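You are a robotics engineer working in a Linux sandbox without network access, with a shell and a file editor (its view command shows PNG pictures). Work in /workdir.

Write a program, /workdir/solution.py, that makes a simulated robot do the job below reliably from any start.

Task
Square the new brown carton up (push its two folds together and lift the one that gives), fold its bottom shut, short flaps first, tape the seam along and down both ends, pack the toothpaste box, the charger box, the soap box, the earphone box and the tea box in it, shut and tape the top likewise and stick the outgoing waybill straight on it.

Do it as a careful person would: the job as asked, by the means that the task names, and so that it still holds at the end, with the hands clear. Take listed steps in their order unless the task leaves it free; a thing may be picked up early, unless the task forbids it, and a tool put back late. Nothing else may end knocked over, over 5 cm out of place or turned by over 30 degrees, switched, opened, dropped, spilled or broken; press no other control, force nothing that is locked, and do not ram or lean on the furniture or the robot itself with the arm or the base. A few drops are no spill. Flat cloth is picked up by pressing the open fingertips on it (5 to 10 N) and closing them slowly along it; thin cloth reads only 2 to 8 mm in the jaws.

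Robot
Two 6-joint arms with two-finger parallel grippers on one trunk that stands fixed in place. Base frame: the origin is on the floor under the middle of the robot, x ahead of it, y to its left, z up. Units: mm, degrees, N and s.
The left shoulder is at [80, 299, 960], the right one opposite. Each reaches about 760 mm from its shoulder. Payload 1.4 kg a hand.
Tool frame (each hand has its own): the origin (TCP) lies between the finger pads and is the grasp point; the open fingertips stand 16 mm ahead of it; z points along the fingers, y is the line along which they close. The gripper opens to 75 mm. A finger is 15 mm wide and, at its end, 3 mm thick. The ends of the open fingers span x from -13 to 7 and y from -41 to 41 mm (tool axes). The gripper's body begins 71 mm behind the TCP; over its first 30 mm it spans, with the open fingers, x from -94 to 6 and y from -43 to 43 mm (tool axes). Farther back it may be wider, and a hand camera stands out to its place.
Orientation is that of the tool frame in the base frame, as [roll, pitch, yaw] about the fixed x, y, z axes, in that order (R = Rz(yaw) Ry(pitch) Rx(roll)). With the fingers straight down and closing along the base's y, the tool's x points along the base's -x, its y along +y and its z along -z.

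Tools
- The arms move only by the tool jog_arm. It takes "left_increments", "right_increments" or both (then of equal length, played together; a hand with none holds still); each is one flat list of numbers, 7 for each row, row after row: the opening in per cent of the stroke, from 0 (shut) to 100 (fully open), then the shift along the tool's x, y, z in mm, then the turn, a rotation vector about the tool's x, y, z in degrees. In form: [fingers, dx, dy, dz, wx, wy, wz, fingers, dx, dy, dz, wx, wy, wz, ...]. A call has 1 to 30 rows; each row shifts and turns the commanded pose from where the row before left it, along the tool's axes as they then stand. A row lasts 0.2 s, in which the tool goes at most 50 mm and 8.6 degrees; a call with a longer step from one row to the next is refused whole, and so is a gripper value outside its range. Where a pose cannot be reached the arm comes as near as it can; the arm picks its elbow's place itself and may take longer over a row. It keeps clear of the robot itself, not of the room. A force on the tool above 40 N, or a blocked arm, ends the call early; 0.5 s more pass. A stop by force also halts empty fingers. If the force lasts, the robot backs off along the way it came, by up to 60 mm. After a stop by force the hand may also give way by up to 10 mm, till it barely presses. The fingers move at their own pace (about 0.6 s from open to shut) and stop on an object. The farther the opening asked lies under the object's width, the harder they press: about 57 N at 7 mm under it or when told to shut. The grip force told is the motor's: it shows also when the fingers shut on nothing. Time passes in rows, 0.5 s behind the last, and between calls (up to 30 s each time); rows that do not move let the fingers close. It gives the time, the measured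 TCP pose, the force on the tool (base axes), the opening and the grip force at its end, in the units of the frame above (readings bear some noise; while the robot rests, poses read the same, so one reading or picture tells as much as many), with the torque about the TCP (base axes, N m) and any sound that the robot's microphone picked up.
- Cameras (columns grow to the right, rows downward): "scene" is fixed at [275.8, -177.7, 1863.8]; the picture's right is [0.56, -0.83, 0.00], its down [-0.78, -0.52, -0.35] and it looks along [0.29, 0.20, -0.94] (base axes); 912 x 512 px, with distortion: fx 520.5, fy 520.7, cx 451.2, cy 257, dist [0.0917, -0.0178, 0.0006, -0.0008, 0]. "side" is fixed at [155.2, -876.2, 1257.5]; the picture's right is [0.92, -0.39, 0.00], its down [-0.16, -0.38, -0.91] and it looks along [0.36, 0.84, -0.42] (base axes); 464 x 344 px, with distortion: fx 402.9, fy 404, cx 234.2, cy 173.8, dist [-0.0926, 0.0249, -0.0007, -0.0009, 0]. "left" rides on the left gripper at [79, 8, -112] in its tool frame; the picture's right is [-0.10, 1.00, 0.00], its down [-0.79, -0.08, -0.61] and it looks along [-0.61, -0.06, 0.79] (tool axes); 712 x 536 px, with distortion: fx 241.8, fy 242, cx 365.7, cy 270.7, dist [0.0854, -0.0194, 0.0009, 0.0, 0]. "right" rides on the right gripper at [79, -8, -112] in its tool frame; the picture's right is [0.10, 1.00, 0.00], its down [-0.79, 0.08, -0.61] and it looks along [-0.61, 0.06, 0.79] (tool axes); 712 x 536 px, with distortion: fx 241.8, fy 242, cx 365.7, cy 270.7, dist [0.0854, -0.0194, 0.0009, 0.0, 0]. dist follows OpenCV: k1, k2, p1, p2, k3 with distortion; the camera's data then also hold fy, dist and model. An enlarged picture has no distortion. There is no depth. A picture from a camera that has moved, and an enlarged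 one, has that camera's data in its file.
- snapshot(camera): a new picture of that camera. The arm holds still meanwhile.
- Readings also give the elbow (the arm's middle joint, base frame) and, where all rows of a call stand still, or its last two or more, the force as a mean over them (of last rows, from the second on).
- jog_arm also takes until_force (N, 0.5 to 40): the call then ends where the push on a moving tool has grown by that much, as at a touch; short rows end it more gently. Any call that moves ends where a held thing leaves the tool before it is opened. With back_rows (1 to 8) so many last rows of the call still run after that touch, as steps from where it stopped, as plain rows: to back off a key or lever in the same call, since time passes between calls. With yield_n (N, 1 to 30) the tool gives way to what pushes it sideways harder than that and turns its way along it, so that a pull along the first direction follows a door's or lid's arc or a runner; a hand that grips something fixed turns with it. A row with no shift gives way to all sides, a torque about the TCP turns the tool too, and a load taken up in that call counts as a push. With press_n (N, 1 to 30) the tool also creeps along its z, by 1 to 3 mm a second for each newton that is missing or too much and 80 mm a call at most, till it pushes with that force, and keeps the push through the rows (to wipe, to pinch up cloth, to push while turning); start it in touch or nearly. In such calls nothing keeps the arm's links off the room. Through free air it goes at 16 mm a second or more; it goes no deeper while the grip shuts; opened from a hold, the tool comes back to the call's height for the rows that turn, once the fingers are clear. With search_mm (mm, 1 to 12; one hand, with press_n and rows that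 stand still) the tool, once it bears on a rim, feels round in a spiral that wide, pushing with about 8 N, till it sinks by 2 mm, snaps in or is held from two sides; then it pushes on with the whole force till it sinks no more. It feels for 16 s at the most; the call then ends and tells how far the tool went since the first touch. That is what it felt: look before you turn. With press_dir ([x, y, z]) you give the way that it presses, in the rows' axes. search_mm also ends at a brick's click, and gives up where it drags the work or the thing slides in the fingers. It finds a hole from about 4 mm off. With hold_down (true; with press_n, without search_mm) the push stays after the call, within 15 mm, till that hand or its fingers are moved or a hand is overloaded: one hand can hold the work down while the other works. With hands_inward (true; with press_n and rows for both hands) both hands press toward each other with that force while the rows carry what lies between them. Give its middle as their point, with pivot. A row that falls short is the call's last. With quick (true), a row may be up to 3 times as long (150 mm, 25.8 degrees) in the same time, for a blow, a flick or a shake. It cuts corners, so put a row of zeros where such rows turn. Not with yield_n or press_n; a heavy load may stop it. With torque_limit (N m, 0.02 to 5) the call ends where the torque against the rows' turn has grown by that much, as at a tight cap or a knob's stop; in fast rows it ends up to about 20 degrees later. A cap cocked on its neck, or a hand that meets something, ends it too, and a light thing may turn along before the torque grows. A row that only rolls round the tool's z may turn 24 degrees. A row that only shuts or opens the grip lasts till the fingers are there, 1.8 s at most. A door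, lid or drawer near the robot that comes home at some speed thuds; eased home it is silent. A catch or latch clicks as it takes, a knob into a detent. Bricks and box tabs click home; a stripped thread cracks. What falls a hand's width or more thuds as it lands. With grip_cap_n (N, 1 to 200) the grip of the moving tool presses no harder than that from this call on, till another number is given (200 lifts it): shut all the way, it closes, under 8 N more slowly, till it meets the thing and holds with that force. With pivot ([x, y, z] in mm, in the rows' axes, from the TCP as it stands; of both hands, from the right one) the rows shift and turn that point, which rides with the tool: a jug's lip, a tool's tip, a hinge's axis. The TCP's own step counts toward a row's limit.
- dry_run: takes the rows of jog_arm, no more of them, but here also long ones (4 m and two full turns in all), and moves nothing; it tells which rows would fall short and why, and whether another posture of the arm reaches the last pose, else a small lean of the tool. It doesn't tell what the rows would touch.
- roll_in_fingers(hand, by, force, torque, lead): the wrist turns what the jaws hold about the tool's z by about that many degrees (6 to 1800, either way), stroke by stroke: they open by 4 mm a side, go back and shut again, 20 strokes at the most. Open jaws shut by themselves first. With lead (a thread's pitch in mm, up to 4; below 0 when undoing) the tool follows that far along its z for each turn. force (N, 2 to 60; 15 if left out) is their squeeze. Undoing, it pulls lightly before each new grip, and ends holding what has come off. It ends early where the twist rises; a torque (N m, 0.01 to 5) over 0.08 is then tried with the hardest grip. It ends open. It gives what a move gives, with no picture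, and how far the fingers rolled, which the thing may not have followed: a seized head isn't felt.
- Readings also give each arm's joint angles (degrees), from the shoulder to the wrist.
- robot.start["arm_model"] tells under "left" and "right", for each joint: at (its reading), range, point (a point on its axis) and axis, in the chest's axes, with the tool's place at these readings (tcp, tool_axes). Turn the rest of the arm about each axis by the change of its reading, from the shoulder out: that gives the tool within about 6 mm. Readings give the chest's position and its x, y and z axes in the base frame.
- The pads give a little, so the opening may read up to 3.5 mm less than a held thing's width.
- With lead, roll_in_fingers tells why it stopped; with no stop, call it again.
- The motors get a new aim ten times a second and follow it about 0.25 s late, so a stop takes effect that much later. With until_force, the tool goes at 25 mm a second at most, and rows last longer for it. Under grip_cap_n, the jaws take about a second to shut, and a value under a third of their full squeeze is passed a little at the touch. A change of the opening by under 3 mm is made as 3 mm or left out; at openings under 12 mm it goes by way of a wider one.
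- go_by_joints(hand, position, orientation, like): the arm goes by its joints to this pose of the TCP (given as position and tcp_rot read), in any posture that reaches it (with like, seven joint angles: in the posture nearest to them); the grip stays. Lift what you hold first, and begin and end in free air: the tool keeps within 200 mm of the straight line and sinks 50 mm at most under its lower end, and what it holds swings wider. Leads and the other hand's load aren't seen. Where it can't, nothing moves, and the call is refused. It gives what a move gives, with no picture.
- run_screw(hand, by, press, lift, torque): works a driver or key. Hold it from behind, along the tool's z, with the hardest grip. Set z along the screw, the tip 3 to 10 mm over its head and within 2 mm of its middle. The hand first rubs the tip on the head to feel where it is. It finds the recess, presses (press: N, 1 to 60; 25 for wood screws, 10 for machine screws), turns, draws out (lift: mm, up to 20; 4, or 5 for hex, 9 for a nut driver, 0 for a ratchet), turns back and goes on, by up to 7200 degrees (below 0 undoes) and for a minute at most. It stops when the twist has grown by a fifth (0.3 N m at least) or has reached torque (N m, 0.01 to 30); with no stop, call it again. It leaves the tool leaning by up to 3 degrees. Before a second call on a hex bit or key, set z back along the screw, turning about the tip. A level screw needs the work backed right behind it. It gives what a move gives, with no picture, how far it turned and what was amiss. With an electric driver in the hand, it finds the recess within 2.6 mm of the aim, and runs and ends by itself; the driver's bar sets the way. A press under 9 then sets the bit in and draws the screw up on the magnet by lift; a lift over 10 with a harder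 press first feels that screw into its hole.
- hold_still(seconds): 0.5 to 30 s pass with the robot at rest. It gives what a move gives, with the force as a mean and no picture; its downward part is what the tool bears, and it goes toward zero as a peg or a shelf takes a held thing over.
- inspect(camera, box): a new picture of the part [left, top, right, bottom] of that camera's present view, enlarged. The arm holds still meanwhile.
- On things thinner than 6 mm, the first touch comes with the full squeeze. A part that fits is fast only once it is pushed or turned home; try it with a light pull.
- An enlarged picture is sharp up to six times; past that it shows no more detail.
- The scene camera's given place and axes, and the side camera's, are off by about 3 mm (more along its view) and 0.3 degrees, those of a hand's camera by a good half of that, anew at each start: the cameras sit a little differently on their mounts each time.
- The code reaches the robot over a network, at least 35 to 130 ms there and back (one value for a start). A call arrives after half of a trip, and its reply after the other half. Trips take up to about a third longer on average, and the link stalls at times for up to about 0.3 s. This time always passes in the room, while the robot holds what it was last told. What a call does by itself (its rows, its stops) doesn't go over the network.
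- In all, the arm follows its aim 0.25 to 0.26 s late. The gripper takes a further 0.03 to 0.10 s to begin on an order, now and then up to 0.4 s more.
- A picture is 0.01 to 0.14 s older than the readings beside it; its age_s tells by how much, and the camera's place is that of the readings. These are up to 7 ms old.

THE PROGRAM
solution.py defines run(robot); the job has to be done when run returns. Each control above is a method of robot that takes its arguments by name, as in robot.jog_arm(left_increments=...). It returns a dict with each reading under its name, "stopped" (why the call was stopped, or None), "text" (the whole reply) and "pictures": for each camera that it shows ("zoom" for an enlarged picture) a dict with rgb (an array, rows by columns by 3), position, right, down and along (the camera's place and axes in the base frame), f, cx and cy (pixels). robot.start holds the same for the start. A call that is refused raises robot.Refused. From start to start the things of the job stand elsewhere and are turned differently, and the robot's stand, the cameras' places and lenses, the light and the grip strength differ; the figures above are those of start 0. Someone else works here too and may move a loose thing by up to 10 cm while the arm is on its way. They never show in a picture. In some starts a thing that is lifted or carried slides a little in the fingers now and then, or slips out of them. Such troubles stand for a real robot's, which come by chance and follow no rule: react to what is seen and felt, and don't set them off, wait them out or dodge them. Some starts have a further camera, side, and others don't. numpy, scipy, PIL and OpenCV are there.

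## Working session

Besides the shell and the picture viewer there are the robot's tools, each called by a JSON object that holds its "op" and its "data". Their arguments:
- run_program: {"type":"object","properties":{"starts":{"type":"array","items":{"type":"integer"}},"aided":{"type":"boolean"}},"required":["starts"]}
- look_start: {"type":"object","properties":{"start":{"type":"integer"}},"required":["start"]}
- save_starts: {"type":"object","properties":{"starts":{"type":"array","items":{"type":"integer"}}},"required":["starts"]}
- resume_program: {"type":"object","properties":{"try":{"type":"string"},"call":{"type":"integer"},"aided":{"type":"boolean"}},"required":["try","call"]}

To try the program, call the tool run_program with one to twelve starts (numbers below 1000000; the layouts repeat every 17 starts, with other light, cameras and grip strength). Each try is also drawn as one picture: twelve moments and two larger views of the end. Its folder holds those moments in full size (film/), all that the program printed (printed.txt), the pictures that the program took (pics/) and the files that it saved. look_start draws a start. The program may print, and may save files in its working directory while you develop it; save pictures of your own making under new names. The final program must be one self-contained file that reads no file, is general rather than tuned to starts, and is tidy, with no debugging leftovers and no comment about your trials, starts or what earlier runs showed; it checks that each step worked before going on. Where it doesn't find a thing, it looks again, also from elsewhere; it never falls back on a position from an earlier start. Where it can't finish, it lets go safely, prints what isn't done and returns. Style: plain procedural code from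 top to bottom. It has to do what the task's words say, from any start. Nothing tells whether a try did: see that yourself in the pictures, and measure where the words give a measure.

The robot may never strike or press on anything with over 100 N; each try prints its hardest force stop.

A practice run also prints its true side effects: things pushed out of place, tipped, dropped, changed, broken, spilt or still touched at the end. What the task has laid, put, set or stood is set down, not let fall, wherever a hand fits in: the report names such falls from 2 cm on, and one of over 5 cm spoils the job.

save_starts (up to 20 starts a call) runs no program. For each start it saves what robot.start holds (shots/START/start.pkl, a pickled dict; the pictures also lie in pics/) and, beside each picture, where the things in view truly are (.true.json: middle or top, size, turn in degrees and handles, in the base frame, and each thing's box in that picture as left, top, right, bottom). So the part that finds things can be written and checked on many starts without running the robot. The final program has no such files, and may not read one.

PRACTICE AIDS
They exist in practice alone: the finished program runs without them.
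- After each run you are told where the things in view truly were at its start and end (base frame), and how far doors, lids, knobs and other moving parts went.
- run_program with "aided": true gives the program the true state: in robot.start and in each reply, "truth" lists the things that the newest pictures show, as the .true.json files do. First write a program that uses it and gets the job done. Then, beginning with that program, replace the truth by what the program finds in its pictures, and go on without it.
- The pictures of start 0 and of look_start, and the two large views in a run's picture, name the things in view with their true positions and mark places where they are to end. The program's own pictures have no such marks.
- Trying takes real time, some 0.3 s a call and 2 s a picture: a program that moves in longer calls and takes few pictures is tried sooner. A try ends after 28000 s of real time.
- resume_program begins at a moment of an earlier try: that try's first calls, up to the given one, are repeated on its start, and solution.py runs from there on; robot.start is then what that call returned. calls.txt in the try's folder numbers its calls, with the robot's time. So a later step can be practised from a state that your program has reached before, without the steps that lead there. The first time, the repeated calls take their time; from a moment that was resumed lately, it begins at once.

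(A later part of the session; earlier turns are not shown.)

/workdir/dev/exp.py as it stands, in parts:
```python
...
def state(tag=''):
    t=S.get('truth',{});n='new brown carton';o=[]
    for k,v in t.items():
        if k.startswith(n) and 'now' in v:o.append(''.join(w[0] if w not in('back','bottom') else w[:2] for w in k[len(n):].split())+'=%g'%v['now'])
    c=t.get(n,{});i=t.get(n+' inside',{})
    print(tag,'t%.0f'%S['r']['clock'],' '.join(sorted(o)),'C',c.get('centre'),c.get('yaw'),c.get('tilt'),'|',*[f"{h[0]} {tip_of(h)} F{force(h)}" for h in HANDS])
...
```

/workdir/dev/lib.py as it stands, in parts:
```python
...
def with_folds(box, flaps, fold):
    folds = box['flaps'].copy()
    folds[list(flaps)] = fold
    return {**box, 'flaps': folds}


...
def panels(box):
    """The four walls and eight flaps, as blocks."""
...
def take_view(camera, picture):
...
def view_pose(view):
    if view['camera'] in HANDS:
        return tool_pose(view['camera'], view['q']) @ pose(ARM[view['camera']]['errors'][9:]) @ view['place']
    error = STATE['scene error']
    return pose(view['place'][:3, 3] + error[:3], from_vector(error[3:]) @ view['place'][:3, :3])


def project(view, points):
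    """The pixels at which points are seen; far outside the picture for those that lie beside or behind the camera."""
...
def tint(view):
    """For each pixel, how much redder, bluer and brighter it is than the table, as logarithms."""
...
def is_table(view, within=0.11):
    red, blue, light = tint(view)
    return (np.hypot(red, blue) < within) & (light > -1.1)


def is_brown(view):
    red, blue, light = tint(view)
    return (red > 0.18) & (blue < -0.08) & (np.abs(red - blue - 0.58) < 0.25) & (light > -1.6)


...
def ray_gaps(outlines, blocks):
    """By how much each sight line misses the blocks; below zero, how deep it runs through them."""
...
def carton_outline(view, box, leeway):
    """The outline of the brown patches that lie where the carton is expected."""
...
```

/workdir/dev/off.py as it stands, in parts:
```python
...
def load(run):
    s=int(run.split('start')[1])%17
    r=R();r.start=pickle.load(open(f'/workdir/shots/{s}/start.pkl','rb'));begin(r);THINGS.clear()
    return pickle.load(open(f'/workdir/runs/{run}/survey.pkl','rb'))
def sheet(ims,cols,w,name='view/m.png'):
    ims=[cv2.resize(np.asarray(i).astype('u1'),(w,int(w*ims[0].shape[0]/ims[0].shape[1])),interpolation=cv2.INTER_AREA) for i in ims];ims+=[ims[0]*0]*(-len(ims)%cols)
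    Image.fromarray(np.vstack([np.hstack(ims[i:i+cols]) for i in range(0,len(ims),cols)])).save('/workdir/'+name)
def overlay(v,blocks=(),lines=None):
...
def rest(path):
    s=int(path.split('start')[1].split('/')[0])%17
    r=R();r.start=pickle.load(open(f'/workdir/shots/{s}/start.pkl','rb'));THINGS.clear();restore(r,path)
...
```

{"op": "run_program", "data": {"starts": [34,35,36,37,38,39,40,41], "aided": true}}

```text
start 34: the program ran to its end; ended at 1563 s after 1264 calls; force stops 0; side effects: none; picture: runs/111_start34/film.png
truly, at the start (base frame, mm): new brown carton middle [505.0, 99.0, 752.0], turned -68.0 degrees; toothpaste box middle [484.0, 305.0, 767.0], turned -7.0 degrees; new brown carton inside top [463.0, 82.0, 828.0], turned -68.0 degrees; charger box middle [617.0, 342.0, 767.0], turned -9.0 degrees; soap box middle [493.0, 398.0, 765.0], turned 154.0 degrees; earphone box middle [725.0, 379.0, 764.0], turned 6.0 degrees; tea box middle [676.0, 196.0, 770.0], turned 105.0 degrees; outgoing waybill middle [545.0, -448.0, 825.0], turned -69.0 degrees; new brown carton left bottom flap middle [413.0, 100.0, 758.0], turned to 0.0 degrees (shut 90.0, open 0.0); new brown carton front bottom flap middle [422.0, 66.0, 752.0], turned to 0.0 degrees (shut 90.0, open 0.0); new brown carton left wall middle [492.0, 131.0, 758.0], turned to 2.0 degrees (shut 90.0, open 0.0); new brown carton back bottom flap middle [478.0, -74.0, 761.0], turned to 0.0 degrees (shut 90.0, open 0.0); new brown carton right bottom flap middle [495.0, -105.0, 754.0], turned to -0.0 degrees (shut 90.0, open 0.0); new brown carton left top flap middle [571.0, 163.0, 758.0], turned to 0.0 degrees (shut 90.0, open 0.0); new brown carton back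 wall middle [560.0, -41.0, 761.0], turned to 178.0 degrees (shut 90.0, open 0.0); new brown carton front top flap middle [587.0, 132.0, 752.0], turned to 0.0 degrees (shut 90.0, open 0.0)
truly, at the end (base frame, mm): new brown carton middle [506.0, -4.0, 802.0], turned -118.0 degrees; new brown carton inside top [438.0, 31.0, 758.0], turned -118.0 degrees; soap box middle [383.0, -20.0, 772.0], turned 63.0 degrees; earphone box middle [399.0, 20.0, 802.0], turned 65.0 degrees; tea box middle [456.0, -4.0, 811.0], turned -118.0 degrees; outgoing waybill middle [470.0, 11.0, 855.0], turned -27.0 degrees; door lever middle [189.0, 572.0, 1021.0], turned to -0.0 degrees (shut 0.0, open 40.0); new brown carton right wall middle [385.0, -71.0, 802.0], turned to 87.6 degrees (shut 90.0, open 0.0); new brown carton back wall middle [367.0, 61.0, 802.0], turned to 92.4 degrees (shut 90.0, open 0.0); new brown carton back top flap middle [401.0, 43.0, 853.0], turned to 89.8 degrees (shut 90.0, open 0.0); new brown carton right top flap middle [401.0, -36.0, 849.0], turned to 90.0 degrees (shut 90.0, open 0.0); new brown carton left top flap middle [472.0, 93.0, 848.0], turned to 91.0 degrees (shut 90.0, open 0.0); new brown carton left wall middle [488.0, 128.0, 802.0], turned to 87.6 degrees (shut 90.0, open 0.0); door middle [-100.0, 572.0, 999.0], turned to 0.0 degrees (shut 0.0, open 100.0); new brown carton back bottom flap middle [401.0, 43.0, 752.0], turned to 90.0 degrees (shut 90.0, open 0.0); new brown carton front top flap middle [472.0, 13.0, 853.0], turned to 90.3 degrees (shut 90.0, open 0.0)
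truly, parts that move: new brown carton left bottom flap turns from 90 (shut) to 0 (open) degrees: 0 at the start, -0.4 to 150.3 on the way, 89.7 at the end; new brown carton front bottom flap turns from 90 (shut) to 0 (open) degrees: 0 at the start, 0 to 90.4 on the way, 90 at the end; new brown carton left wall turns from 90 (shut) to 0 (open) degrees: 2 at the start, 2 to 105.2 on the way, 87.6 at the end; new brown carton back bottom flap turns from 90 (shut) to 0 (open) degrees: 0 at the start, -10.9 to 90.4 on the way, 90 at the end; new brown carton right bottom flap turns from 90 (shut) to 0 (open) degrees: -0 at the start, -0.3 to 148.2 on the way, 89.7 at the end; new brown carton left top flap turns from 90 (shut) to 0 (open) degrees: 0 at the start, 0 to 150.3 on the way, 91 at the end; new brown carton back wall turns from 90 (shut) to 0 (open) degrees: 178 at the start, 45 to 178 on the way, 92.4 at the end; new brown carton front top flap turns from 90 (shut) to 0 (open) degrees: 0 at the start, -11.5 to 90.3 on the way, 90.3 at the end
STEP 12 stick the waybill on | cuts 1 retries 4 | Done.

start 35: the program ran to its end; ended at 417 s after 267 calls; force stops 0; side effects: none; picture: runs/111_start35/film.png
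truly, at the start (base frame, mm): toothpaste box middle [337.0, 377.0, 767.0], turned -102.0 degrees; new brown carton inside top [498.0, 149.0, 828.0], turned -103.0 degrees; charger box middle [432.0, 334.0, 767.0], turned -159.0 degrees; soap box middle [501.0, 439.0, 765.0], turned 71.0 degrees; earphone box middle [554.0, 339.0, 764.0], turned 0.0 degrees; tea box middle [604.0, 479.0, 770.0], turned -55.0 degrees; outgoing waybill middle [537.0, -392.0, 825.0], turned -95.0 degrees; new brown carton back bottom flap middle [422.0, 13.0, 761.0], turned to 0.0 degrees (shut 90.0, open 0.0); new brown carton right bottom flap middle [418.0, -22.0, 754.0], turned to -0.0 degrees (shut 90.0, open 0.0); new brown carton back wall middle [509.0, -7.0, 761.0], turned to 178.0 degrees (shut 90.0, open 0.0); new brown carton right wall middle [501.0, -41.0, 754.0], turned to 2.0 degrees (shut 90.0, open 0.0); new brown carton front bottom flap middle [455.0, 159.0, 752.0], turned to 0.0 degrees (shut 90.0, open 0.0); new brown carton left bottom flap middle [467.0, 192.0, 758.0], turned to 0.0 degrees (shut 90.0, open 0.0); door lever middle [139.0, 622.0, 1021.0], turned to -0.0 degrees (shut 0.0, open 40.0); new brown carton back top flap middle [596.0, -26.0, 761.0], turned to 0.0 degrees (shut 90.0, open 0.0); new brown carton left wall middle [549.0, 174.0, 758.0], turned to 2.0 degrees (shut 90.0, open 0.0)
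truly, at the end (base frame, mm): new brown carton middle [326.0, -108.0, 876.0], turned -38.0 degrees; toothpaste box middle [337.0, 377.0, 767.0], turned -102.0 degrees; new brown carton inside top [374.0, -48.0, 921.0], turned -38.0 degrees; charger box middle [432.0, 334.0, 767.0], turned -159.0 degrees; soap box middle [501.0, 439.0, 765.0], turned 71.0 degrees; earphone box middle [554.0, 339.0, 764.0], turned 0.0 degrees; tea box middle [604.0, 479.0, 770.0], turned -55.0 degrees; outgoing waybill middle [537.0, -392.0, 825.0], turned -95.0 degrees; new brown carton front bottom flap middle [326.0, -108.0, 965.0], turned to 0.8 degrees (shut 90.0, open 0.0); blue tape gun middle [379.0, -284.0, 779.0], turned -59.0 degrees; new brown carton left bottom flap middle [297.0, 12.0, 961.0], turned to -0.0 degrees (shut 90.0, open 0.0); new brown carton front top flap middle [327.0, -108.0, 788.0], turned to 1.3 degrees (shut 90.0, open 0.0); door lever middle [139.0, 622.0, 1021.0], turned to -0.0 degrees (shut 0.0, open 40.0); new brown carton right bottom flap middle [471.0, -128.0, 961.0], turned to -0.0 degrees (shut 90.0, open 0.0); new brown carton left wall middle [297.0, 12.0, 876.0], turned to 79.1 degrees (shut 90.0, open 0.0); new brown carton right wall middle [472.0, -128.0, 876.0], turned to 79.1 degrees (shut 90.0, open 0.0)
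truly, parts that move: new brown carton back bottom flap turns from 90 (shut) to 0 (open) degrees: 0 at the start, -9.9 to 11.6 on the way, 1 at the end; new brown carton right bottom flap turns from 90 (shut) to 0 (open) degrees: -0 at the start, -0 to -0 on the way, -0 at the end; new brown carton back wall turns from 90 (shut) to 0 (open) degrees: 178 at the start, 45 to 178 on the way, 100.9 at the end; new brown carton right wall turns from 90 (shut) to 0 (open) degrees: 2 at the start, 2 to 135 on the way, 79.1 at the end; new brown carton front bottom flap turns from 90 (shut) to 0 (open) degrees: 0 at the start, 0 to 0.8 on the way, 0.8 at the end; new brown carton left bottom flap turns from 90 (shut) to 0 (open) degrees: 0 at the start, 0 to 0 on the way, -0 at the end; door lever turns from 0 (shut) to 40 (open) degrees: -0 at the start, -0 to -0 on the way, -0 at the end; new brown carton back top flap turns from 90 (shut) to 0 (open) degrees: 0 at the start, -0.1 to 0 on the way, -0.1 at the end
STEP 3 fold the short bottom flaps | cuts 1 retries 0 | Stopped: the carton does not stay square.

start 36: the program ran to its end; ended at 371 s after 255 calls; force stops 0; side effects: none; picture: runs/111_start36/film.png
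truly, at the start (base frame, mm): new brown carton middle [509.0, 150.0, 752.0], turned -91.0 degrees; toothpaste box middle [387.0, 363.0, 767.0], turned 108.0 degrees; new brown carton inside top [465.0, 152.0, 828.0], turned -91.0 degrees; charger box middle [661.0, 464.0, 767.0], turned -62.0 degrees; soap box middle [537.0, 459.0, 765.0], turned -123.0 degrees; earphone box middle [710.0, 148.0, 764.0], turned 177.0 degrees; tea box middle [566.0, 330.0, 770.0], turned 38.0 degrees; outgoing waybill middle [380.0, -389.0, 825.0], turned -87.0 degrees; new brown carton back bottom flap middle [417.0, 3.0, 761.0], turned to 0.0 degrees (shut 90.0, open 0.0); new brown carton right bottom flap middle [420.0, -32.0, 754.0], turned to -0.0 degrees (shut 90.0, open 0.0); new brown carton left bottom flap middle [425.0, 188.0, 758.0], turned to 0.0 degrees (shut 90.0, open 0.0); door lever middle [189.0, 622.0, 1021.0], turned to -0.0 degrees (shut 0.0, open 40.0); new brown carton front bottom flap middle [421.0, 153.0, 752.0], turned to 0.0 degrees (shut 90.0, open 0.0); new brown carton back wall middle [506.0, 1.0, 761.0], turned to 178.0 degrees (shut 90.0, open 0.0); new brown carton right wall middle [505.0, -35.0, 754.0], turned to 2.0 degrees (shut 90.0, open 0.0); new brown carton left wall middle [510.0, 186.0, 758.0], turned to 2.0 degrees (shut 90.0, open 0.0)
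truly, at the end (base frame, mm): new brown carton middle [353.0, -122.0, 876.0], turned -42.0 degrees; toothpaste box middle [387.0, 363.0, 767.0], turned 108.0 degrees; new brown carton inside top [404.0, -65.0, 921.0], turned -42.0 degrees; charger box middle [661.0, 464.0, 767.0], turned -62.0 degrees; soap box middle [537.0, 459.0, 765.0], turned -123.0 degrees; earphone box middle [710.0, 148.0, 764.0], turned 177.0 degrees; tea box middle [566.0, 330.0, 770.0], turned 38.0 degrees; outgoing waybill middle [380.0, -389.0, 825.0], turned -87.0 degrees; new brown carton front bottom flap middle [353.0, -122.0, 965.0], turned to 0.2 degrees (shut 90.0, open 0.0); new brown carton front top flap middle [353.0, -122.0, 788.0], turned to 0.6 degrees (shut 90.0, open 0.0); label feeder middle [416.0, -387.0, 787.0], turned -87.0 degrees; door lever middle [189.0, 622.0, 1021.0], turned to -0.0 degrees (shut 0.0, open 40.0); new brown carton right bottom flap middle [485.0, -138.0, 961.0], turned to 4.9 degrees (shut 90.0, open 0.0); new brown carton left bottom flap middle [350.0, -16.0, 923.0], turned to 90.8 degrees (shut 90.0, open 0.0); new brown carton left wall middle [322.0, 9.0, 876.0], turned to 89.4 degrees (shut 90.0, open 0.0); new brown carton right wall middle [488.0, -140.0, 876.0], turned to 89.4 degrees (shut 90.0, open 0.0)
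truly, parts that move: new brown carton back bottom flap turns from 90 (shut) to 0 (open) degrees: 0 at the start, -11 to 11.4 on the way, 0.3 at the end; new brown carton right bottom flap turns from 90 (shut) to 0 (open) degrees: -0 at the start, -0.1 to 16.8 on the way, 4.9 at the end; new brown carton left bottom flap turns from 90 (shut) to 0 (open) degrees: 0 at the start, 0 to 150.8 on the way, 90.8 at the end; door lever turns from 0 (shut) to 40 (open) degrees: -0 at the start, -0 to -0 on the way, -0 at the end; new brown carton front bottom flap turns from 90 (shut) to 0 (open) degrees: 0 at the start, 0 to 0.2 on the way, 0.2 at the end; new brown carton back wall turns from 90 (shut) to 0 (open) degrees: 178 at the start, 45 to 178 on the way, 90.6 at the end; new brown carton right wall turns from 90 (shut) to 0 (open) degrees: 2 at the start, 2 to 135 on the way, 89.4 at the end; new brown carton left wall turns from 90 (shut) to 0 (open) degrees: 2 at the start, 2 to 107.1 on the way, 89.4 at the end
STEP 3 fold the short bottom flaps | cuts 0 retries 0 | Stopped: the carton is not to be seen as it should stand.

start 37: the program ran to its end; ended at 298 s after 204 calls; force stops 1, the hardest at 40 N; side effects: none; picture: runs/111_start37/film.png
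truly, at the start (base frame, mm): new brown carton middle [364.0, 23.0, 752.0], turned -71.0 degrees; toothpaste box middle [408.0, 337.0, 767.0], turned 174.0 degrees; new brown carton inside top [322.0, 9.0, 828.0], turned -71.0 degrees; charger box middle [341.0, 250.0, 767.0], turned -30.0 degrees; soap box middle [429.0, 431.0, 765.0], turned 87.0 degrees; earphone box middle [641.0, 290.0, 764.0], turned 58.0 degrees; tea box middle [592.0, 41.0, 770.0], turned 61.0 degrees; outgoing waybill middle [311.0, -490.0, 825.0], turned -94.0 degrees; label feeder middle [347.0, -492.0, 787.0], turned -94.0 degrees; new brown carton left wall middle [353.0, 57.0, 758.0], turned to 2.0 degrees (shut 90.0, open 0.0); new brown carton left top flap middle [433.0, 84.0, 758.0], turned to 0.0 degrees (shut 90.0, open 0.0); new brown carton left bottom flap middle [273.0, 29.0, 758.0], turned to 0.0 degrees (shut 90.0, open 0.0); blue tape gun middle [448.0, -284.0, 779.0], turned 11.0 degrees; new brown carton front top flap middle [448.0, 52.0, 752.0], turned to 0.0 degrees (shut 90.0, open 0.0); new brown carton front bottom flap middle [280.0, -5.0, 752.0], turned to 0.0 degrees (shut 90.0, open 0.0); new brown carton right bottom flap middle [344.0, -179.0, 754.0], turned to -0.0 degrees (shut 90.0, open 0.0)
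truly, at the end (base frame, mm): new brown carton middle [383.0, 215.0, 752.0], turned -93.0 degrees; toothpaste box middle [414.0, 375.0, 767.0], turned 148.0 degrees; new brown carton inside top [339.0, 217.0, 828.0], turned -93.0 degrees; charger box middle [330.0, 355.0, 767.0], turned -3.0 degrees; soap box middle [435.0, 441.0, 765.0], turned 84.0 degrees; earphone box middle [641.0, 290.0, 764.0], turned 58.0 degrees; tea box middle [592.0, 41.0, 770.0], turned 61.0 degrees; outgoing waybill middle [311.0, -490.0, 825.0], turned -94.0 degrees; new brown carton left bottom flap middle [301.0, 265.0, 793.0], turned to 0.0 degrees (shut 90.0, open 0.0); door lever middle [89.0, 522.0, 1021.0], turned to -0.0 degrees (shut 0.0, open 40.0); new brown carton front bottom flap middle [295.0, 220.0, 752.0], turned to 0.4 degrees (shut 90.0, open 0.0); new brown carton back bottom flap middle [287.0, 90.0, 830.0], turned to 0.0 degrees (shut 90.0, open 0.0); new brown carton left wall middle [386.0, 261.0, 793.0], turned to 29.7 degrees (shut 90.0, open 0.0); new brown carton back wall middle [376.0, 85.0, 830.0], turned to 150.3 degrees (shut 90.0, open 0.0); label feeder middle [347.0, -492.0, 787.0], turned -94.0 degrees; new brown carton right bottom flap middle [289.0, 44.0, 789.0], turned to 0.4 degrees (shut 90.0, open 0.0)
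truly, parts that move: new brown carton left wall turns from 90 (shut) to 0 (open) degrees: 2 at the start, 2 to 105.8 on the way, 29.7 at the end; new brown carton left top flap turns from 90 (shut) to 0 (open) degrees: 0 at the start, 0 to 1.4 on the way, 1.4 at the end; new brown carton left bottom flap turns from 90 (shut) to 0 (open) degrees: 0 at the start, 0 to 0 on the way, 0 at the end; new brown carton front top flap turns from 90 (shut) to 0 (open) degrees: 0 at the start, 0 to 0.1 on the way, 0.1 at the end; new brown carton front bottom flap turns from 90 (shut) to 0 (open) degrees: 0 at the start, 0 to 0.4 on the way, 0.4 at the end; new brown carton right bottom flap turns from 90 (shut) to 0 (open) degrees: -0 at the start, -0 to 0.5 on the way, 0.4 at the end; door lever turns from 0 (shut) to 40 (open) degrees: -0 at the start, -0 to -0 on the way, -0 at the end; new brown carton back bottom flap turns from 90 (shut) to 0 (open) degrees: 0 at the start, 0 to 0 on the way, 0 at the end
STEP 2 stand it bottom up | cuts 1 retries 0 | Stopped: no room to pinch the flap.

start 38: the program ran to its end; ended at 923 s after 755 calls; force stops 0; side effects: none; picture: runs/111_start38/film.png
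truly, at the start (base frame, mm): new brown carton middle [405.0, 90.0, 752.0], turned -77.0 degrees; toothpaste box middle [390.0, 443.0, 767.0], turned 91.0 degrees; new brown carton inside top [362.0, 80.0, 828.0], turned -77.0 degrees; charger box middle [570.0, 260.0, 767.0], turned -102.0 degrees; soap box middle [353.0, 283.0, 765.0], turned 115.0 degrees; earphone box middle [509.0, 402.0, 764.0], turned 91.0 degrees; tea box middle [612.0, 418.0, 770.0], turned -145.0 degrees; outgoing waybill middle [386.0, -434.0, 825.0], turned -78.0 degrees; new brown carton back bottom flap middle [353.0, -76.0, 761.0], turned to 0.0 degrees (shut 90.0, open 0.0); new brown carton right bottom flap middle [365.0, -110.0, 754.0], turned to -0.0 degrees (shut 90.0, open 0.0); new brown carton front bottom flap middle [319.0, 69.0, 752.0], turned to 0.0 degrees (shut 90.0, open 0.0); new brown carton left bottom flap middle [314.0, 104.0, 758.0], turned to 0.0 degrees (shut 90.0, open 0.0); new brown carton back wall middle [440.0, -56.0, 761.0], turned to 178.0 degrees (shut 90.0, open 0.0); new brown carton left wall middle [397.0, 124.0, 758.0], turned to 2.0 degrees (shut 90.0, open 0.0); new brown carton right wall middle [448.0, -90.0, 754.0], turned to 2.0 degrees (shut 90.0, open 0.0); new brown carton left top flap middle [479.0, 144.0, 758.0], turned to 0.0 degrees (shut 90.0, open 0.0)
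truly, at the end (base frame, mm): new brown carton middle [465.0, 9.0, 802.0], turned -40.0 degrees; toothpaste box middle [457.0, -35.0, 774.0], turned -39.0 degrees; new brown carton inside top [416.0, -50.0, 758.0], turned -40.0 degrees; charger box middle [393.0, -65.0, 773.0], turned 141.0 degrees; soap box middle [454.0, -117.0, 772.0], turned 140.0 degrees; earphone box middle [422.0, -89.0, 802.0], turned -37.0 degrees; tea box middle [643.0, 379.0, 770.0], turned -145.0 degrees; outgoing waybill middle [386.0, -434.0, 825.0], turned -78.0 degrees; new brown carton back top flap middle [371.0, -111.0, 891.0], turned to 1.2 degrees (shut 90.0, open 0.0); new brown carton back wall middle [370.0, -112.0, 802.0], turned to 91.7 degrees (shut 90.0, open 0.0); label feeder middle [421.0, -426.0, 787.0], turned -78.0 degrees; new brown carton left top flap middle [330.0, 20.0, 887.0], turned to -1.4 degrees (shut 90.0, open 0.0); new brown carton right top flap middle [504.0, -123.0, 887.0], turned to -1.4 degrees (shut 90.0, open 0.0); new brown carton back bottom flap middle [394.0, -83.0, 752.0], turned to 90.0 degrees (shut 90.0, open 0.0); new brown carton front top flap middle [465.0, 9.0, 891.0], turned to 0.3 degrees (shut 90.0, open 0.0); new brown carton left wall middle [331.0, 20.0, 802.0], turned to 88.3 degrees (shut 90.0, open 0.0)
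truly, parts that move: new brown carton back bottom flap turns from 90 (shut) to 0 (open) degrees: 0 at the start, -10.5 to 90.4 on the way, 90 at the end; new brown carton right bottom flap turns from 90 (shut) to 0 (open) degrees: -0 at the start, -0.1 to 147.9 on the way, 89.8 at the end; new brown carton front bottom flap turns from 90 (shut) to 0 (open) degrees: 0 at the start, 0 to 90.4 on the way, 90.1 at the end; new brown carton left bottom flap turns from 90 (shut) to 0 (open) degrees: 0 at the start, -0.9 to 149.9 on the way, 89.8 at the end; new brown carton back wall turns from 90 (shut) to 0 (open) degrees: 178 at the start, 45 to 178 on the way, 91.7 at the end; new brown carton left wall turns from 90 (shut) to 0 (open) degrees: 2 at the start, 2 to 108.1 on the way, 88.3 at the end; new brown carton right wall turns from 90 (shut) to 0 (open) degrees: 2 at the start, 2 to 135 on the way, 88.3 at the end; new brown carton left top flap turns from 90 (shut) to 0 (open) degrees: 0 at the start, -1.4 to 5.4 on the way, -1.4 at the end
STEP 7 pack the boxes | cuts 0 retries 1 | Stopped: no room to pack a box.

start 39: the program ran to its end; ended at 210 s after 135 calls; force stops 0; side effects: send carton back bottom is still touched; picture: runs/111_start39/film.png
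truly, at the start (base frame, mm): new brown carton middle [350.0, 60.0, 752.0], turned -90.0 degrees; toothpaste box middle [250.0, 403.0, 767.0], turned -106.0 degrees; new brown carton inside top [305.0, 60.0, 828.0], turned -90.0 degrees; charger box middle [538.0, 76.0, 767.0], turned -22.0 degrees; soap box middle [374.0, 387.0, 765.0], turned 83.0 degrees; earphone box middle [506.0, 279.0, 764.0], turned 174.0 degrees; tea box middle [236.0, 237.0, 770.0], turned -86.0 degrees; outgoing waybill middle [340.0, -455.0, 825.0], turned -90.0 degrees; new brown carton back bottom flap middle [261.0, -90.0, 761.0], turned to 0.0 degrees (shut 90.0, open 0.0); new brown carton front bottom flap middle [261.0, 60.0, 752.0], turned to 0.0 degrees (shut 90.0, open 0.0); new brown carton back wall middle [350.0, -90.0, 761.0], turned to 178.0 degrees (shut 90.0, open 0.0); new brown carton right bottom flap middle [265.0, -125.0, 754.0], turned to -0.0 degrees (shut 90.0, open 0.0); new brown carton left bottom flap middle [265.0, 95.0, 758.0], turned to 0.0 degrees (shut 90.0, open 0.0); new brown carton right wall middle [350.0, -125.0, 754.0], turned to 2.0 degrees (shut 90.0, open 0.0); new brown carton left wall middle [350.0, 95.0, 758.0], turned to 2.0 degrees (shut 90.0, open 0.0); new brown carton back top flap middle [439.0, -90.0, 761.0], turned to 0.0 degrees (shut 90.0, open 0.0)
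truly, at the end (base frame, mm): new brown carton middle [340.0, 12.0, 755.0], turned -94.0 degrees; toothpaste box middle [250.0, 403.0, 767.0], turned -106.0 degrees; new brown carton inside top [291.0, 16.0, 829.0], turned -94.0 degrees; charger box middle [538.0, 76.0, 767.0], turned -22.0 degrees; soap box middle [374.0, 387.0, 765.0], turned 83.0 degrees; earphone box middle [506.0, 279.0, 764.0], turned 174.0 degrees; tea box middle [236.0, 237.0, 770.0], turned -86.0 degrees; outgoing waybill middle [340.0, -455.0, 825.0], turned -90.0 degrees; new brown carton back bottom flap middle [242.0, 22.0, 902.0], turned to 1.8 degrees (shut 90.0, open 0.0); new brown carton back wall middle [331.0, 15.0, 908.0], turned to 89.1 degrees (shut 90.0, open 0.0); new brown carton left bottom flap middle [259.0, 132.0, 826.0], turned to -0.0 degrees (shut 90.0, open 0.0); new brown carton left wall middle [344.0, 125.0, 832.0], turned to 90.9 degrees (shut 90.0, open 0.0); new brown carton right bottom flap middle [242.0, -91.0, 826.0], turned to -0.0 degrees (shut 90.0, open 0.0); new brown carton front bottom flap middle [251.0, 19.0, 752.0], turned to 3.5 degrees (shut 90.0, open 0.0); new brown carton back top flap middle [419.0, 8.0, 914.0], turned to 0.0 degrees (shut 90.0, open 0.0); new brown carton right wall middle [327.0, -98.0, 832.0], turned to 90.9 degrees (shut 90.0, open 0.0)
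truly, parts that move: new brown carton back bottom flap turns from 90 (shut) to 0 (open) degrees: 0 at the start, 0 to 1.8 on the way, 1.8 at the end; new brown carton front bottom flap turns from 90 (shut) to 0 (open) degrees: 0 at the start, 0 to 3.5 on the way, 3.5 at the end; new brown carton back wall turns from 90 (shut) to 0 (open) degrees: 178 at the start, 45 to 178 on the way, 89.1 at the end; new brown carton right bottom flap turns from 90 (shut) to 0 (open) degrees: -0 at the start, -0 to -0 on the way, -0 at the end; new brown carton left bottom flap turns from 90 (shut) to 0 (open) degrees: 0 at the start, 0 to 0 on the way, -0 at the end; new brown carton right wall turns from 90 (shut) to 0 (open) degrees: 2 at the start, 2 to 135 on the way, 90.9 at the end; new brown carton left wall turns from 90 (shut) to 0 (open) degrees: 2 at the start, 2 to 110.7 on the way, 90.9 at the end; new brown carton back top flap turns from 90 (shut) to 0 (open) degrees: 0 at the start, 0 to 0 on the way, 0 at the end
STEP 2 stand it bottom up | cuts 1 retries 0 | Stopped: the left arm cannot reach [ 200.  300. 1050.].

start 40: the program ran to its end; ended at 254 s after 185 calls; force stops 1, the hardest at 40 N; side effects: none; picture: runs/111_start40/film.png
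truly, at the start (base frame, mm): new brown carton middle [407.0, 63.0, 752.0], turned -73.0 degrees; toothpaste box middle [563.0, 280.0, 767.0], turned -107.0 degrees; new brown carton inside top [364.0, 50.0, 828.0], turned -73.0 degrees; charger box middle [656.0, 434.0, 767.0], turned 131.0 degrees; soap box middle [689.0, 286.0, 765.0], turned 119.0 degrees; earphone box middle [406.0, 430.0, 764.0], turned 159.0 degrees; tea box middle [399.0, 265.0, 770.0], turned -89.0 degrees; outgoing waybill middle [353.0, -494.0, 825.0], turned -83.0 degrees; label feeder middle [388.0, -490.0, 787.0], turned -83.0 degrees; blue tape gun middle [480.0, -325.0, 779.0], turned -3.0 degrees; door lever middle [139.0, 522.0, 1021.0], turned to -0.0 degrees (shut 0.0, open 40.0); new brown carton left wall middle [397.0, 96.0, 758.0], turned to 2.0 degrees (shut 90.0, open 0.0); new brown carton left top flap middle [478.0, 121.0, 758.0], turned to 0.0 degrees (shut 90.0, open 0.0); new brown carton left bottom flap middle [315.0, 72.0, 758.0], turned to 0.0 degrees (shut 90.0, open 0.0); new brown carton right bottom flap middle [379.0, -139.0, 754.0], turned to -0.0 degrees (shut 90.0, open 0.0); new brown carton front top flap middle [492.0, 89.0, 752.0], turned to 0.0 degrees (shut 90.0, open 0.0)
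truly, at the end (base frame, mm): new brown carton middle [388.0, 269.0, 752.0], turned -88.0 degrees; toothpaste box middle [563.0, 280.0, 767.0], turned -107.0 degrees; new brown carton inside top [343.0, 267.0, 828.0], turned -88.0 degrees; charger box middle [656.0, 434.0, 767.0], turned 131.0 degrees; soap box middle [689.0, 286.0, 765.0], turned 119.0 degrees; earphone box middle [410.0, 475.0, 764.0], turned 180.0 degrees; tea box middle [392.0, 414.0, 770.0], turned -86.0 degrees; outgoing waybill middle [353.0, -494.0, 825.0], turned -83.0 degrees; door lever middle [139.0, 522.0, 1021.0], turned to -0.0 degrees (shut 0.0, open 40.0); new brown carton left bottom flap middle [302.0, 301.0, 758.0], turned to 0.0 degrees (shut 90.0, open 0.0); new brown carton front bottom flap middle [299.0, 265.0, 752.0], turned to 0.1 degrees (shut 90.0, open 0.0); new brown carton left wall middle [387.0, 304.0, 758.0], turned to 2.0 degrees (shut 90.0, open 0.0); new brown carton back bottom flap middle [305.0, 116.0, 761.0], turned to 0.1 degrees (shut 90.0, open 0.0); label feeder middle [388.0, -490.0, 787.0], turned -83.0 degrees; new brown carton right bottom flap middle [310.0, 81.0, 754.0], turned to -0.1 degrees (shut 90.0, open 0.0); new brown carton back wall middle [394.0, 119.0, 761.0], turned to 178.0 degrees (shut 90.0, open 0.0)
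truly, parts that move: door lever turns from 0 (shut) to 40 (open) degrees: -0 at the start, -0 to -0 on the way, -0 at the end; new brown carton left wall turns from 90 (shut) to 0 (open) degrees: 2 at the start, 2 to 2 on the way, 2 at the end; new brown carton left top flap turns from 90 (shut) to 0 (open) degrees: 0 at the start, 0 to 0 on the way, 0 at the end; new brown carton left bottom flap turns from 90 (shut) to 0 (open) degrees: 0 at the start, 0 to 0 on the way, 0 at the end; new brown carton right bottom flap turns from 90 (shut) to 0 (open) degrees: -0 at the start, -0.1 to -0 on the way, -0.1 at the end; new brown carton front top flap turns from 90 (shut) to 0 (open) degrees: 0 at the start, 0 to 0.1 on the way, 0.1 at the end; new brown carton back bottom flap turns from 90 (shut) to 0 (open) degrees: 0 at the start, 0 to 0.1 on the way, 0.1 at the end; new brown carton front bottom flap turns from 90 (shut) to 0 (open) degrees: 0 at the start, 0 to 0.1 on the way, 0.1 at the end
STEP 1 square the carton up | cuts 3 retries 1 | Stopped: no room to reach the left fold.

start 41: the program ran to its end; ended at 255 s after 170 calls; force stops 0; side effects: send carton back bottom is still touched; picture: runs/111_start41/film.png
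truly, at the start (base frame, mm): new brown carton middle [351.0, 118.0, 752.0], turned -98.0 degrees; toothpaste box middle [256.0, 386.0, 767.0], turned 73.0 degrees; new brown carton inside top [307.0, 124.0, 828.0], turned -98.0 degrees; charger box middle [368.0, 295.0, 767.0], turned 155.0 degrees; soap box middle [396.0, 424.0, 765.0], turned -115.0 degrees; earphone box middle [592.0, 277.0, 764.0], turned -49.0 degrees; tea box middle [546.0, 425.0, 770.0], turned 71.0 degrees; outgoing waybill middle [471.0, -422.0, 825.0], turned -103.0 degrees; new brown carton back bottom flap middle [242.0, -18.0, 761.0], turned to 0.0 degrees (shut 90.0, open 0.0); new brown carton back wall middle [330.0, -30.0, 761.0], turned to 178.0 degrees (shut 90.0, open 0.0); new brown carton right bottom flap middle [241.0, -53.0, 754.0], turned to -0.0 degrees (shut 90.0, open 0.0); new brown carton right wall middle [325.0, -65.0, 754.0], turned to 2.0 degrees (shut 90.0, open 0.0); new brown carton front bottom flap middle [263.0, 130.0, 752.0], turned to 0.0 degrees (shut 90.0, open 0.0); new brown carton back top flap middle [418.0, -43.0, 761.0], turned to 0.0 degrees (shut 90.0, open 0.0); new brown carton left bottom flap middle [272.0, 165.0, 758.0], turned to 0.0 degrees (shut 90.0, open 0.0); new brown carton left wall middle [356.0, 153.0, 758.0], turned to 2.0 degrees (shut 90.0, open 0.0)
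truly, at the end (base frame, mm): new brown carton middle [368.0, 142.0, 755.0], turned -95.0 degrees; toothpaste box middle [256.0, 386.0, 767.0], turned 73.0 degrees; charger box middle [341.0, 335.0, 767.0], turned 178.0 degrees; soap box middle [396.0, 424.0, 765.0], turned -115.0 degrees; earphone box middle [592.0, 277.0, 764.0], turned -49.0 degrees; tea box middle [546.0, 425.0, 770.0], turned 71.0 degrees; outgoing waybill middle [471.0, -422.0, 825.0], turned -103.0 degrees; new brown carton back bottom flap middle [269.0, 140.0, 898.0], turned to 5.7 degrees (shut 90.0, open 0.0); new brown carton back wall middle [357.0, 132.0, 908.0], turned to 94.6 degrees (shut 90.0, open 0.0); new brown carton right bottom flap middle [268.0, 33.0, 826.0], turned to 0.0 degrees (shut 90.0, open 0.0); new brown carton left bottom flap middle [288.0, 256.0, 826.0], turned to 0.0 degrees (shut 90.0, open 0.0); new brown carton front bottom flap middle [279.0, 151.0, 752.0], turned to 3.7 degrees (shut 90.0, open 0.0); new brown carton right wall middle [352.0, 26.0, 831.0], turned to 85.4 degrees (shut 90.0, open 0.0); new brown carton left wall middle [373.0, 248.0, 832.0], turned to 85.4 degrees (shut 90.0, open 0.0); new brown carton back top flap middle [445.0, 123.0, 914.0], turned to 0.0 degrees (shut 90.0, open 0.0); new brown carton right top flap middle [437.0, 18.0, 837.0], turned to 0.2 degrees (shut 90.0, open 0.0)
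truly, parts that move: new brown carton back bottom flap turns from 90 (shut) to 0 (open) degrees: 0 at the start, 0 to 5.7 on the way, 5.7 at the end; new brown carton back wall turns from 90 (shut) to 0 (open) degrees: 178 at the start, 45 to 178 on the way, 94.6 at the end; new brown carton right bottom flap turns from 90 (shut) to 0 (open) degrees: -0 at the start, -0 to -0 on the way, 0 at the end; new brown carton right wall turns from 90 (shut) to 0 (open) degrees: 2 at the start, 2 to 135 on the way, 85.4 at the end; new brown carton front bottom flap turns from 90 (shut) to 0 (open) degrees: 0 at the start, 0 to 3.7 on the way, 3.7 at the end; new brown carton back top flap turns from 90 (shut) to 0 (open) degrees: 0 at the start, 0 to 0 on the way, 0 at the end; new brown carton left bottom flap turns from 90 (shut) to 0 (open) degrees: 0 at the start, 0 to 0 on the way, 0 at the end; new brown carton left wall turns from 90 (shut) to 0 (open) degrees: 2 at the start, 2 to 106.4 on the way, 85.4 at the end
STEP 2 stand it bottom up | cuts 0 retries 0 | Stopped: the left arm cannot reach [ 200.  300. 1050.].
```

```bash
cd /workdir
for s in 35 36; do echo "== $s"; tail -n 22 runs/111_start$s/log.txt | cut -c1-175; done; echo; for s in 37 40; do echo "== $s"; sed -n '/STEP 1/,$p' runs/111_start$s/log.txt | cut -c1-175 | head -24; done
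```

```text
== 35
saved s3 at 285.1
STEP 3 fold the short bottom flaps
pinch a short flap 14 32
pinch a short flap 24 39
  found [387. -61.] 140.9 81.2 [0. 0. 0. 0. 0. 0. 0. 0.] 0.59
  found [387. -61.] 140.9 81.2 [0. 0. 0. 0. 0. 0. 0. 0.] 0.54
  found [388. -61.] 140.9 81.4 [0. 0. 0. 0. 0. 0. 0. 0.] 0.5
  found [388. -61.] 141.1 81.3 [0. 0. 0. 0. 0. 0. 0. 0.] 0.62
pinch a short flap 14 32
pinch a short flap 24 39
  found [388. -61.] 140.8 81.0 [0. 0. 0. 0. 0. 0. 0. 0.] 0.71
  found [387. -61.] 141.0 81.1 [0. 0. 0. 0. 0. 0. 0. 0.] 0.6
  found [388. -61.] 140.7 81.2 [0. 0. 0. 0. 0. 0. 0. 0.] 0.54
  found [387. -61.] 140.8 81.2 [0. 0. 0. 0. 0. 0. 0. 0.] 0.59
pinch a short flap 14 32
pinch a short flap 24 39
cut short: ['left hand out of reach, approached as far as the arm can: row 7 (row 7: joint 4 at its end (1 is at the shoulder); short by 11.0 mm and 2.0 degrees)']
  found [387. -61.] 141.2 81.0 [0. 0. 0. 0. 0. 0. 0. 0.] 0.67
  found [387. -60.] 140.7 81.0 [0. 0. 0. 0. 0. 0. 0. 0.] 0.6
  found [388. -61.] 141.1 81.1 [0. 0. 0. 0. 0. 0. 0. 0.] 0.5
  found [388. -61.] 140.8 81.1 [0. 0. 0. 0. 0. 0. 0. 0.] 0.63
Stopped: the carton does not stay square. Not done: fold the short bottom flaps; fold the long bottom flaps; tape the bottom; turn the carton over; pack the boxes; fold the sh
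== 36
twisted th 89.9 [405 -67 876] az 138 xz 0 Z [  0   0 100] fl [0 1 0 0] [-1 -1  0] [ 1 -2  0] give 5 4
  found [396. -64.] 138.3 89.1 [0. 0. 0. 0. 0. 0. 0. 0.] 0.85
rest th 89.9 [405 -67 876] az 138 xz -0 Z [  0   0 100] fl [0 1 0 0] [-1  0  1] [-3  1  1] give 5 4
fold a flap 11 (np.int64(76), np.int64(41))
   apart [9, 28, 14]
pinched 2.6 th 89.1 [405 -66 876] az 138 xz -0 Z [  0   0 100] fl [0 0 0 0] [0 0 0] [0 0 1] give 5 1
braced th 89.8 [403 -67 876] az 138 xz -0 Z [  0   0 100] fl [ 0 17  0  0] [ 0  0 -1] [-2 -1 -1] give 5 23
flap 0 36 th 89.7 [403 -66 877] az 138 xz -0 Z [  0   0 100] fl [49 17  0  0] [ -2   1 -12] [-4  2 -2] give 32 49
flap 0 49 th 89.9 [404 -66 877] az 138 xz -0 Z [  0   0 100] fl [56 14  0  0] [-5  6 -6] [-3  2 -2] give 26 42
flap 0 62 th 90.0 [404 -65 876] az 138 xz -0 Z [  0   0 100] fl [69 11  0  0] [-7  7 -3] [-2  1 -2] give 19 36
flap 0 75 th 90.1 [404 -65 876] az 138 xz -0 Z [  0   0 100] fl [90  8  0  0] [-6  5 -6] [ 0 -1 -1] give 16 30
flap 0 88 th 90.2 [405 -65 876] az 138 xz -0 Z [  0   0 100] fl [103   7   0   0] [-4  4 -5] [ 1 -2 -1] give 18 26
flap 0 101 th 90.2 [405 -65 876] az 138 xz -0 Z [  0   0 100] fl [110   7   0   0] [ 1 -2 -1] [ 2 -2 -1] give 28 24
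flap 0 114 th 90.2 [405 -65 876] az 138 xz -0 Z [  0   0 100] fl [129   7   0   0] [-3  3 -6] [ 3 -3 -1] give 29 25
flap 0 127 th 90.2 [405 -65 876] az 138 xz -0 Z [  0   0 100] fl [144   7   0   0] [-7  5 -5] [ 2 -3 -1] give 21 28
flap 0 140 th 90.0 [405 -66 877] az 138 xz 0 Z [  0   0 100] fl [151   7   0   0] [-4  4  0] [ 3 -4  0] give 22 30
flap 0 146 th 90.0 [405 -65 876] az 138 xz -0 Z [  0   0 100] fl [150   7   0   0] [0 0 5] [ 3 -3  0] give 26 29
  found [397. -62.] 137.9 89.9 [90.  0.  0.  0.  0.  0.  0.  0.] 0.69
  found [397. -62.] 138.0 89.9 [90.  0.  0.  0.  0.  0.  0.  0.] 0.63
  found [397. -61.] 135.9 90.3 [90.  0.  0.  0.  0.  0.  0.  0.] 0.59
  found [396. -66.] 138.4 89.5 [90.  0.  0.  0.  0.  0.  0.  0.] 0.53
Stopped: the carton is not to be seen as it should stand. Not done: fold the short bottom flaps; fold the long bottom flaps; tape the bottom; turn the carton over; pack the bo

== 37
STEP 1 square the carton up
lay the carton 66 [375.  -15.7  90. ]
press on the carton 26 40
press on the carton 29 43
dragged th 2.0 [386 -35 756] az 101 xz 0 Z [-98 -19   0] fl [0 0 0 0] [6 1 3] [ 1 -1  1] give 48 58
dragged th 2.0 [380 -20 756] az 92 xz 0 Z [-100   -3    0] fl [0 0 0 0] [8 1 3] [3 0 2] give 43 58
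  found [382. -18.] 91.6 2.0 [0. 0. 0. 0. 0. 0. 0. 0.] 1.0
slid th 2.0 [379 -19 756] az 92 xz 0 Z [-100   -3    0] fl [0 0 0 0] [-1  2 -1] [ 0 -1 -1] give 9 7
reach the left fold 27 (0, 0)
reach the right fold 27 (0, 0)
left up th 2.0 [381 -19 769] az 91 xz 8 Z [-100   -2    0] fl [0 0 0 0] [ 1 -6  3] [-4 10 -4] give 71 67
right up 5 th 2.0 [379 -17 787] az 92 xz -15 Z [-100   -4   -1] fl [0 0 0 0] [-3 -5 -3] [-1  4  3] give 48 70
reach the left fold 27 (0, 0)
reach the right fold 27 (0, 0)
left up th 2.0 [378 -16 766] az 92 xz 7 Z [-100   -4    0] fl [0 0 0 0] [-5 -4 -1] [-3 13 -4] give 83 66
right up 4 th 2.0 [378 -17 787] az 93 xz -16 Z [-100   -5   -1] fl [0 0 0 0] [-7 -6 -4] [1 4 4] give 48 71
reach the left fold 27 (0, 0)
reach the right fold 27 (0, 0)
left up th 7.9 [380 -19 768] az 92 xz 11 Z [-100   -3    0] fl [0 0 0 0] [ 1 -7  3] [-4 10 -4] give 74 66
right up 15 th 29.7 [379 -16 792] az 92 xz 3 Z [-100   -4    0] fl [0 0 0 0] [-1 -9  5] [-2 10  7] give 39 64
open th 105.8 [377   8 843] az 92 xz 1 Z [-100   -4    0] fl [0 0 0 0] [-3 -9  3] [-2 17  4] give 9 7
  found [380. -53.] 92.7 47.8 [0. 0. 0. 0. 0. 0. 0. 0.] 0.92
rests th 47.3 [377 -55 809] az 93 xz 0 Z [-100   -5    0] fl [0 0 0 0] [-2  0 -1] [-1  0 -3] give 9 10
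reach the left fold 29 32
== 40
STEP 1 square the carton up
lay the carton 69 [375.   12.4  90. ]
press on the carton 29 43
press on the carton 29 43
dragged th 2.0 [413  -3 756] az 101 xz 0 Z [-98 -19   0] fl [0 0 0 0] [ 1 -3  4] [ 7 -3  5] give 65 70
dragged th 2.0 [388   8 756] az 92 xz 0 Z [-100   -4    0] fl [0 0 0 0] [ 2 -1  3] [ 5 -2  5] give 65 70
  found [384.   9.] 92.4 2.0 [0. 0. 0. 0. 0. 0. 0. 0.] 0.93
slid th 2.0 [388   8 756] az 92 xz 0 Z [-100   -4    0] fl [0 0 0 0] [-1 -1  0] [ 2 -1  0] give 7 6
reach the left fold 25 (0, 0)
reach the right fold 27 (0, 0)
left up th 2.0 [390  62 756] az 93 xz 0 Z [-100   -5    0] fl [0 0 0 0] [ -8 -65  42] [ 1 63  2] give 9 21
right up 22 th 2.0 [389  82 756] az 92 xz 0 Z [-100   -4    0] fl [0 0 0 0] [ -9 -53  30] [ 2 78 19] give 5 7
open th 2.0 [389  83 756] az 92 xz 0 Z [-100   -4    0] fl [0 0 0 0] [ -1 -17   9] [ 2 25  6] give 2 4
  found [387.  30.] 93.4 -2.8 [0. 0. 0. 0. 0. 0. 0. 0.] 0.56
  found [384.  85.] 92.4 2.2 [0. 0. 0. 0. 0. 0. 0. 0.] 1.0
rests th 2.0 [389  83 756] az 92 xz -0 Z [-100   -4    0] fl [0 0 0 0] [ 0 -1  0] [ 0  1 -1] give 8 8
reach the left fold 25 (0, 0)
reach the right fold 27 (0, 0)
left up th 2.0 [389 101 756] az 93 xz 0 Z [-100   -5    0] fl [0 0 0 0] [ -9 -68  35] [ 0 26  2] give 4 56
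right up 73 th 2.0 [387 161 756] az 93 xz 0 Z [-100   -5    0] fl [0 0 0 0] [-11 -49  16] [ 3 84 25] give 7 9
open th 2.0 [388 136 756] az 93 xz 0 Z [-100   -5    0] fl [0 0 0 0] [ 2 -8  0] [ 0 26  7] give 0 6
  found [381. 155.] 92.0 6.5 [0. 0. 0. 0. 0. 0. 0. 0.] 1.0
rests th 2.0 [387 157 756] az 92 xz -0 Z [-100   -4    0] fl [0 0 0 0] [  1  13 -13] [-1 -1 -1] give 8 8
reach the left fold -1 (0, 0)
```

```bash
cd /workdir && cat dev/off.py | head -30; for s in 35 36 39 41; do ls runs/111_start$s/pics/*zoom.png | tail -5 | tr '\n' ' '; ls runs/111_start$s/*.pkl | tr '\n' ' '; echo; done; for s in 39 41; do tail -n 7 runs/111_start$s/log.txt | cut -c1-220; done
```

```text
import sys; sys.path.insert(0,'/workdir/dev')
from aid import *
class R:pass
def load(run):
    s=int(run.split('start')[1])%17
    r=R();r.start=pickle.load(open(f'/workdir/shots/{s}/start.pkl','rb'));begin(r);THINGS.clear()
    return pickle.load(open(f'/workdir/runs/{run}/survey.pkl','rb'))
def sheet(ims,cols,w,name='view/m.png'):
    ims=[cv2.resize(np.asarray(i).astype('u1'),(w,int(w*ims[0].shape[0]/ims[0].shape[1])),interpolation=cv2.INTER_AREA) for i in ims];ims+=[ims[0]*0]*(-len(ims)%cols)
    Image.fromarray(np.vstack([np.hstack(ims[i:i+cols]) for i in range(0,len(ims),cols)])).save('/workdir/'+name)
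def overlay(v,blocks=(),lines=None):
    im=np.ascontiguousarray(v['rgb']).copy()
    for C in corners(blocks) if len(blocks) else ():
        for a in range(8):
            for b in(1,2,4):
                if not a&b:
                    u=project(v,np.linspace(C[a],C[a+b],6))
                    if (np.abs(u)<3000).all():cv2.polylines(im,[(u*16).astype('i4')],False,(0,255,255),1,cv2.LINE_AA,4)
    if lines is not None:
        for u in project(v,xf(view_pose(v),lines*100)):cv2.circle(im,tuple(u.round().astype(int)),2,(255,0,0),-1)
    return im
def loadcal(run):
    spot,views,tr=load(run);p,e,a=pickle.load(open('/workdir/view/cal.pkl','rb'))[run];STATE['scene error']=e
    for h in HANDS:ARM[h]['errors']=a[h]
    return p,views,tr
def rest(path):
    s=int(path.split('start')[1].split('/')[0])%17
    r=R();r.start=pickle.load(open(f'/workdir/shots/{s}/start.pkl','rb'));THINGS.clear();restore(r,path)
def thing_blocks(): return [b for n,T in THINGS.items() for b in bulk(n,T)]
def ortho(v,z=TABLE+30,xs=np.arange(800,100,-3),ys=np.arange(650,-650,-3)):
runs/111_start35/pics/277_zoom.png runs/111_start35/pics/282_zoom.png runs/111_start35/pics/283_zoom.png runs/111_start35/pics/289_zoom.png runs/111_start35/pics/298_zoom.png runs/111_start35/s1.pkl runs/111_start35/s2.pkl runs/111_start35/s3.pkl 
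runs/111_start36/pics/213_zoom.png runs/111_start36/pics/263_zoom.png runs/111_start36/pics/264_zoom.png runs/111_start36/pics/270_zoom.png runs/111_start36/pics/280_zoom.png runs/111_start36/s1.pkl runs/111_start36/s2.pkl runs/111_start36/s3.pkl 
runs/111_start39/pics/004_zoom.png runs/111_start39/pics/117_zoom.png runs/111_start39/pics/132_zoom.png runs/111_start39/pics/152_zoom.png runs/111_start39/pics/156_zoom.png runs/111_start39/s1.pkl runs/111_start39/s2.pkl 
runs/111_start41/pics/138_zoom.png runs/111_start41/pics/146_zoom.png runs/111_start41/pics/161_zoom.png runs/111_start41/pics/184_zoom.png runs/111_start41/pics/192_zoom.png runs/111_start41/s1.pkl runs/111_start41/s2.pkl 
  found [349.   1.] 88.5 85.0 [0. 0. 0. 0. 0. 0. 0. 0.] 0.92
squared th 84.4 [353   2 829] az 89 xz 0 Z [-100    2    0] fl [0 0 0 0] [1 1 1] [-1  0  2] give 3 3
saved s2 at 205.3
STEP 2 stand it bottom up
pinch the flap 7 (0, -1, -75)
cut short: ["right hand out of reach, approached as far as the arm can: row 20 (row 20: the arm would meet the robot's body; short by 32.0 mm and 6.0 degrees)"]
Stopped: the left arm cannot reach [ 200.  300. 1050.]. Not done: stand it bottom up; fold the short bottom flaps; fold the long bottom flaps; tape the bottom; turn the carton over; pack the boxes; fold the short top fla
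over th 135.0 [390 207 806] az 89 xz -0 Z [-100    1    0] fl [0 0 0 0] [-1  0  0] [ 6  4 13] give 4 40
  found [377. 135.] 89.4 84.6 [0. 0. 0. 0. 0. 0. 0. 0.] 1.0
squared th 84.6 [380 137 828] az 90 xz -0 Z [-100    1    0] fl [0 0 0 0] [-3  0 -1] [-3  1  0] give 3 2
saved s2 at 245.7
STEP 2 stand it bottom up
pinch the flap 16 (15, -1, -25)
Stopped: the left arm cannot reach [ 200.  300. 1050.]. Not done: stand it bottom up; fold the short bottom flaps; fold the long bottom flaps; tape the bottom; turn the carton over; pack the boxes; fold the short top fla
```

```bash
cd /workdir && cat > e6.py <<'E'
import sys; sys.path.insert(0,'/workdir/dev')
from off import *
def pic(f):
    d=json.load(open(f+'.json'));d['rgb']=np.array(Image.open(f+'.png').convert('RGB'));return d
import json
def show(state,f,mod=None,lee=60):
    rest(state);v=take_view('scene',pic('runs/'+state.split('/')[0]+'/pics/'+f));v['arms']=[]
    b=STATE['carton'];b=mod(b) if mod else b
    seen=carton_outline(v,b,lee);g=ray_gaps([seen],panels(b));im=overlay(v,panels(b))
    for u,gg in zip(project(v,xf(view_pose(v),seen[1]*100)),g):cv2.circle(im,tuple(u.round().astype(int)),3,(255,0,0) if abs(gg)>4 else (0,0,255),-1)
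    print(f,len(g),np.mean(abs(g)<3).round(2),np.mean(abs(g)<6).round(2));return v,im
if __name__=='__main__':
  ims=[]
  for a in (('111_start35/s3','298_zoom'),('111_start36/s3','263_zoom',lambda b:with_folds({**b,'corner':90},[0],90)),('111_start41/s2','192_zoom')):
    v,im=show(*a);ims+=[im,np.dstack([is_brown(v),is_table(v),tint(v)[0]-tint(v)[1]>0.28])*255]
  sheet(ims,2,700)
E
python3 e6.py
```

```text
298_zoom 160 0.81 0.89
263_zoom 160 0.62 0.81
192_zoom 160 0.24 0.48
```

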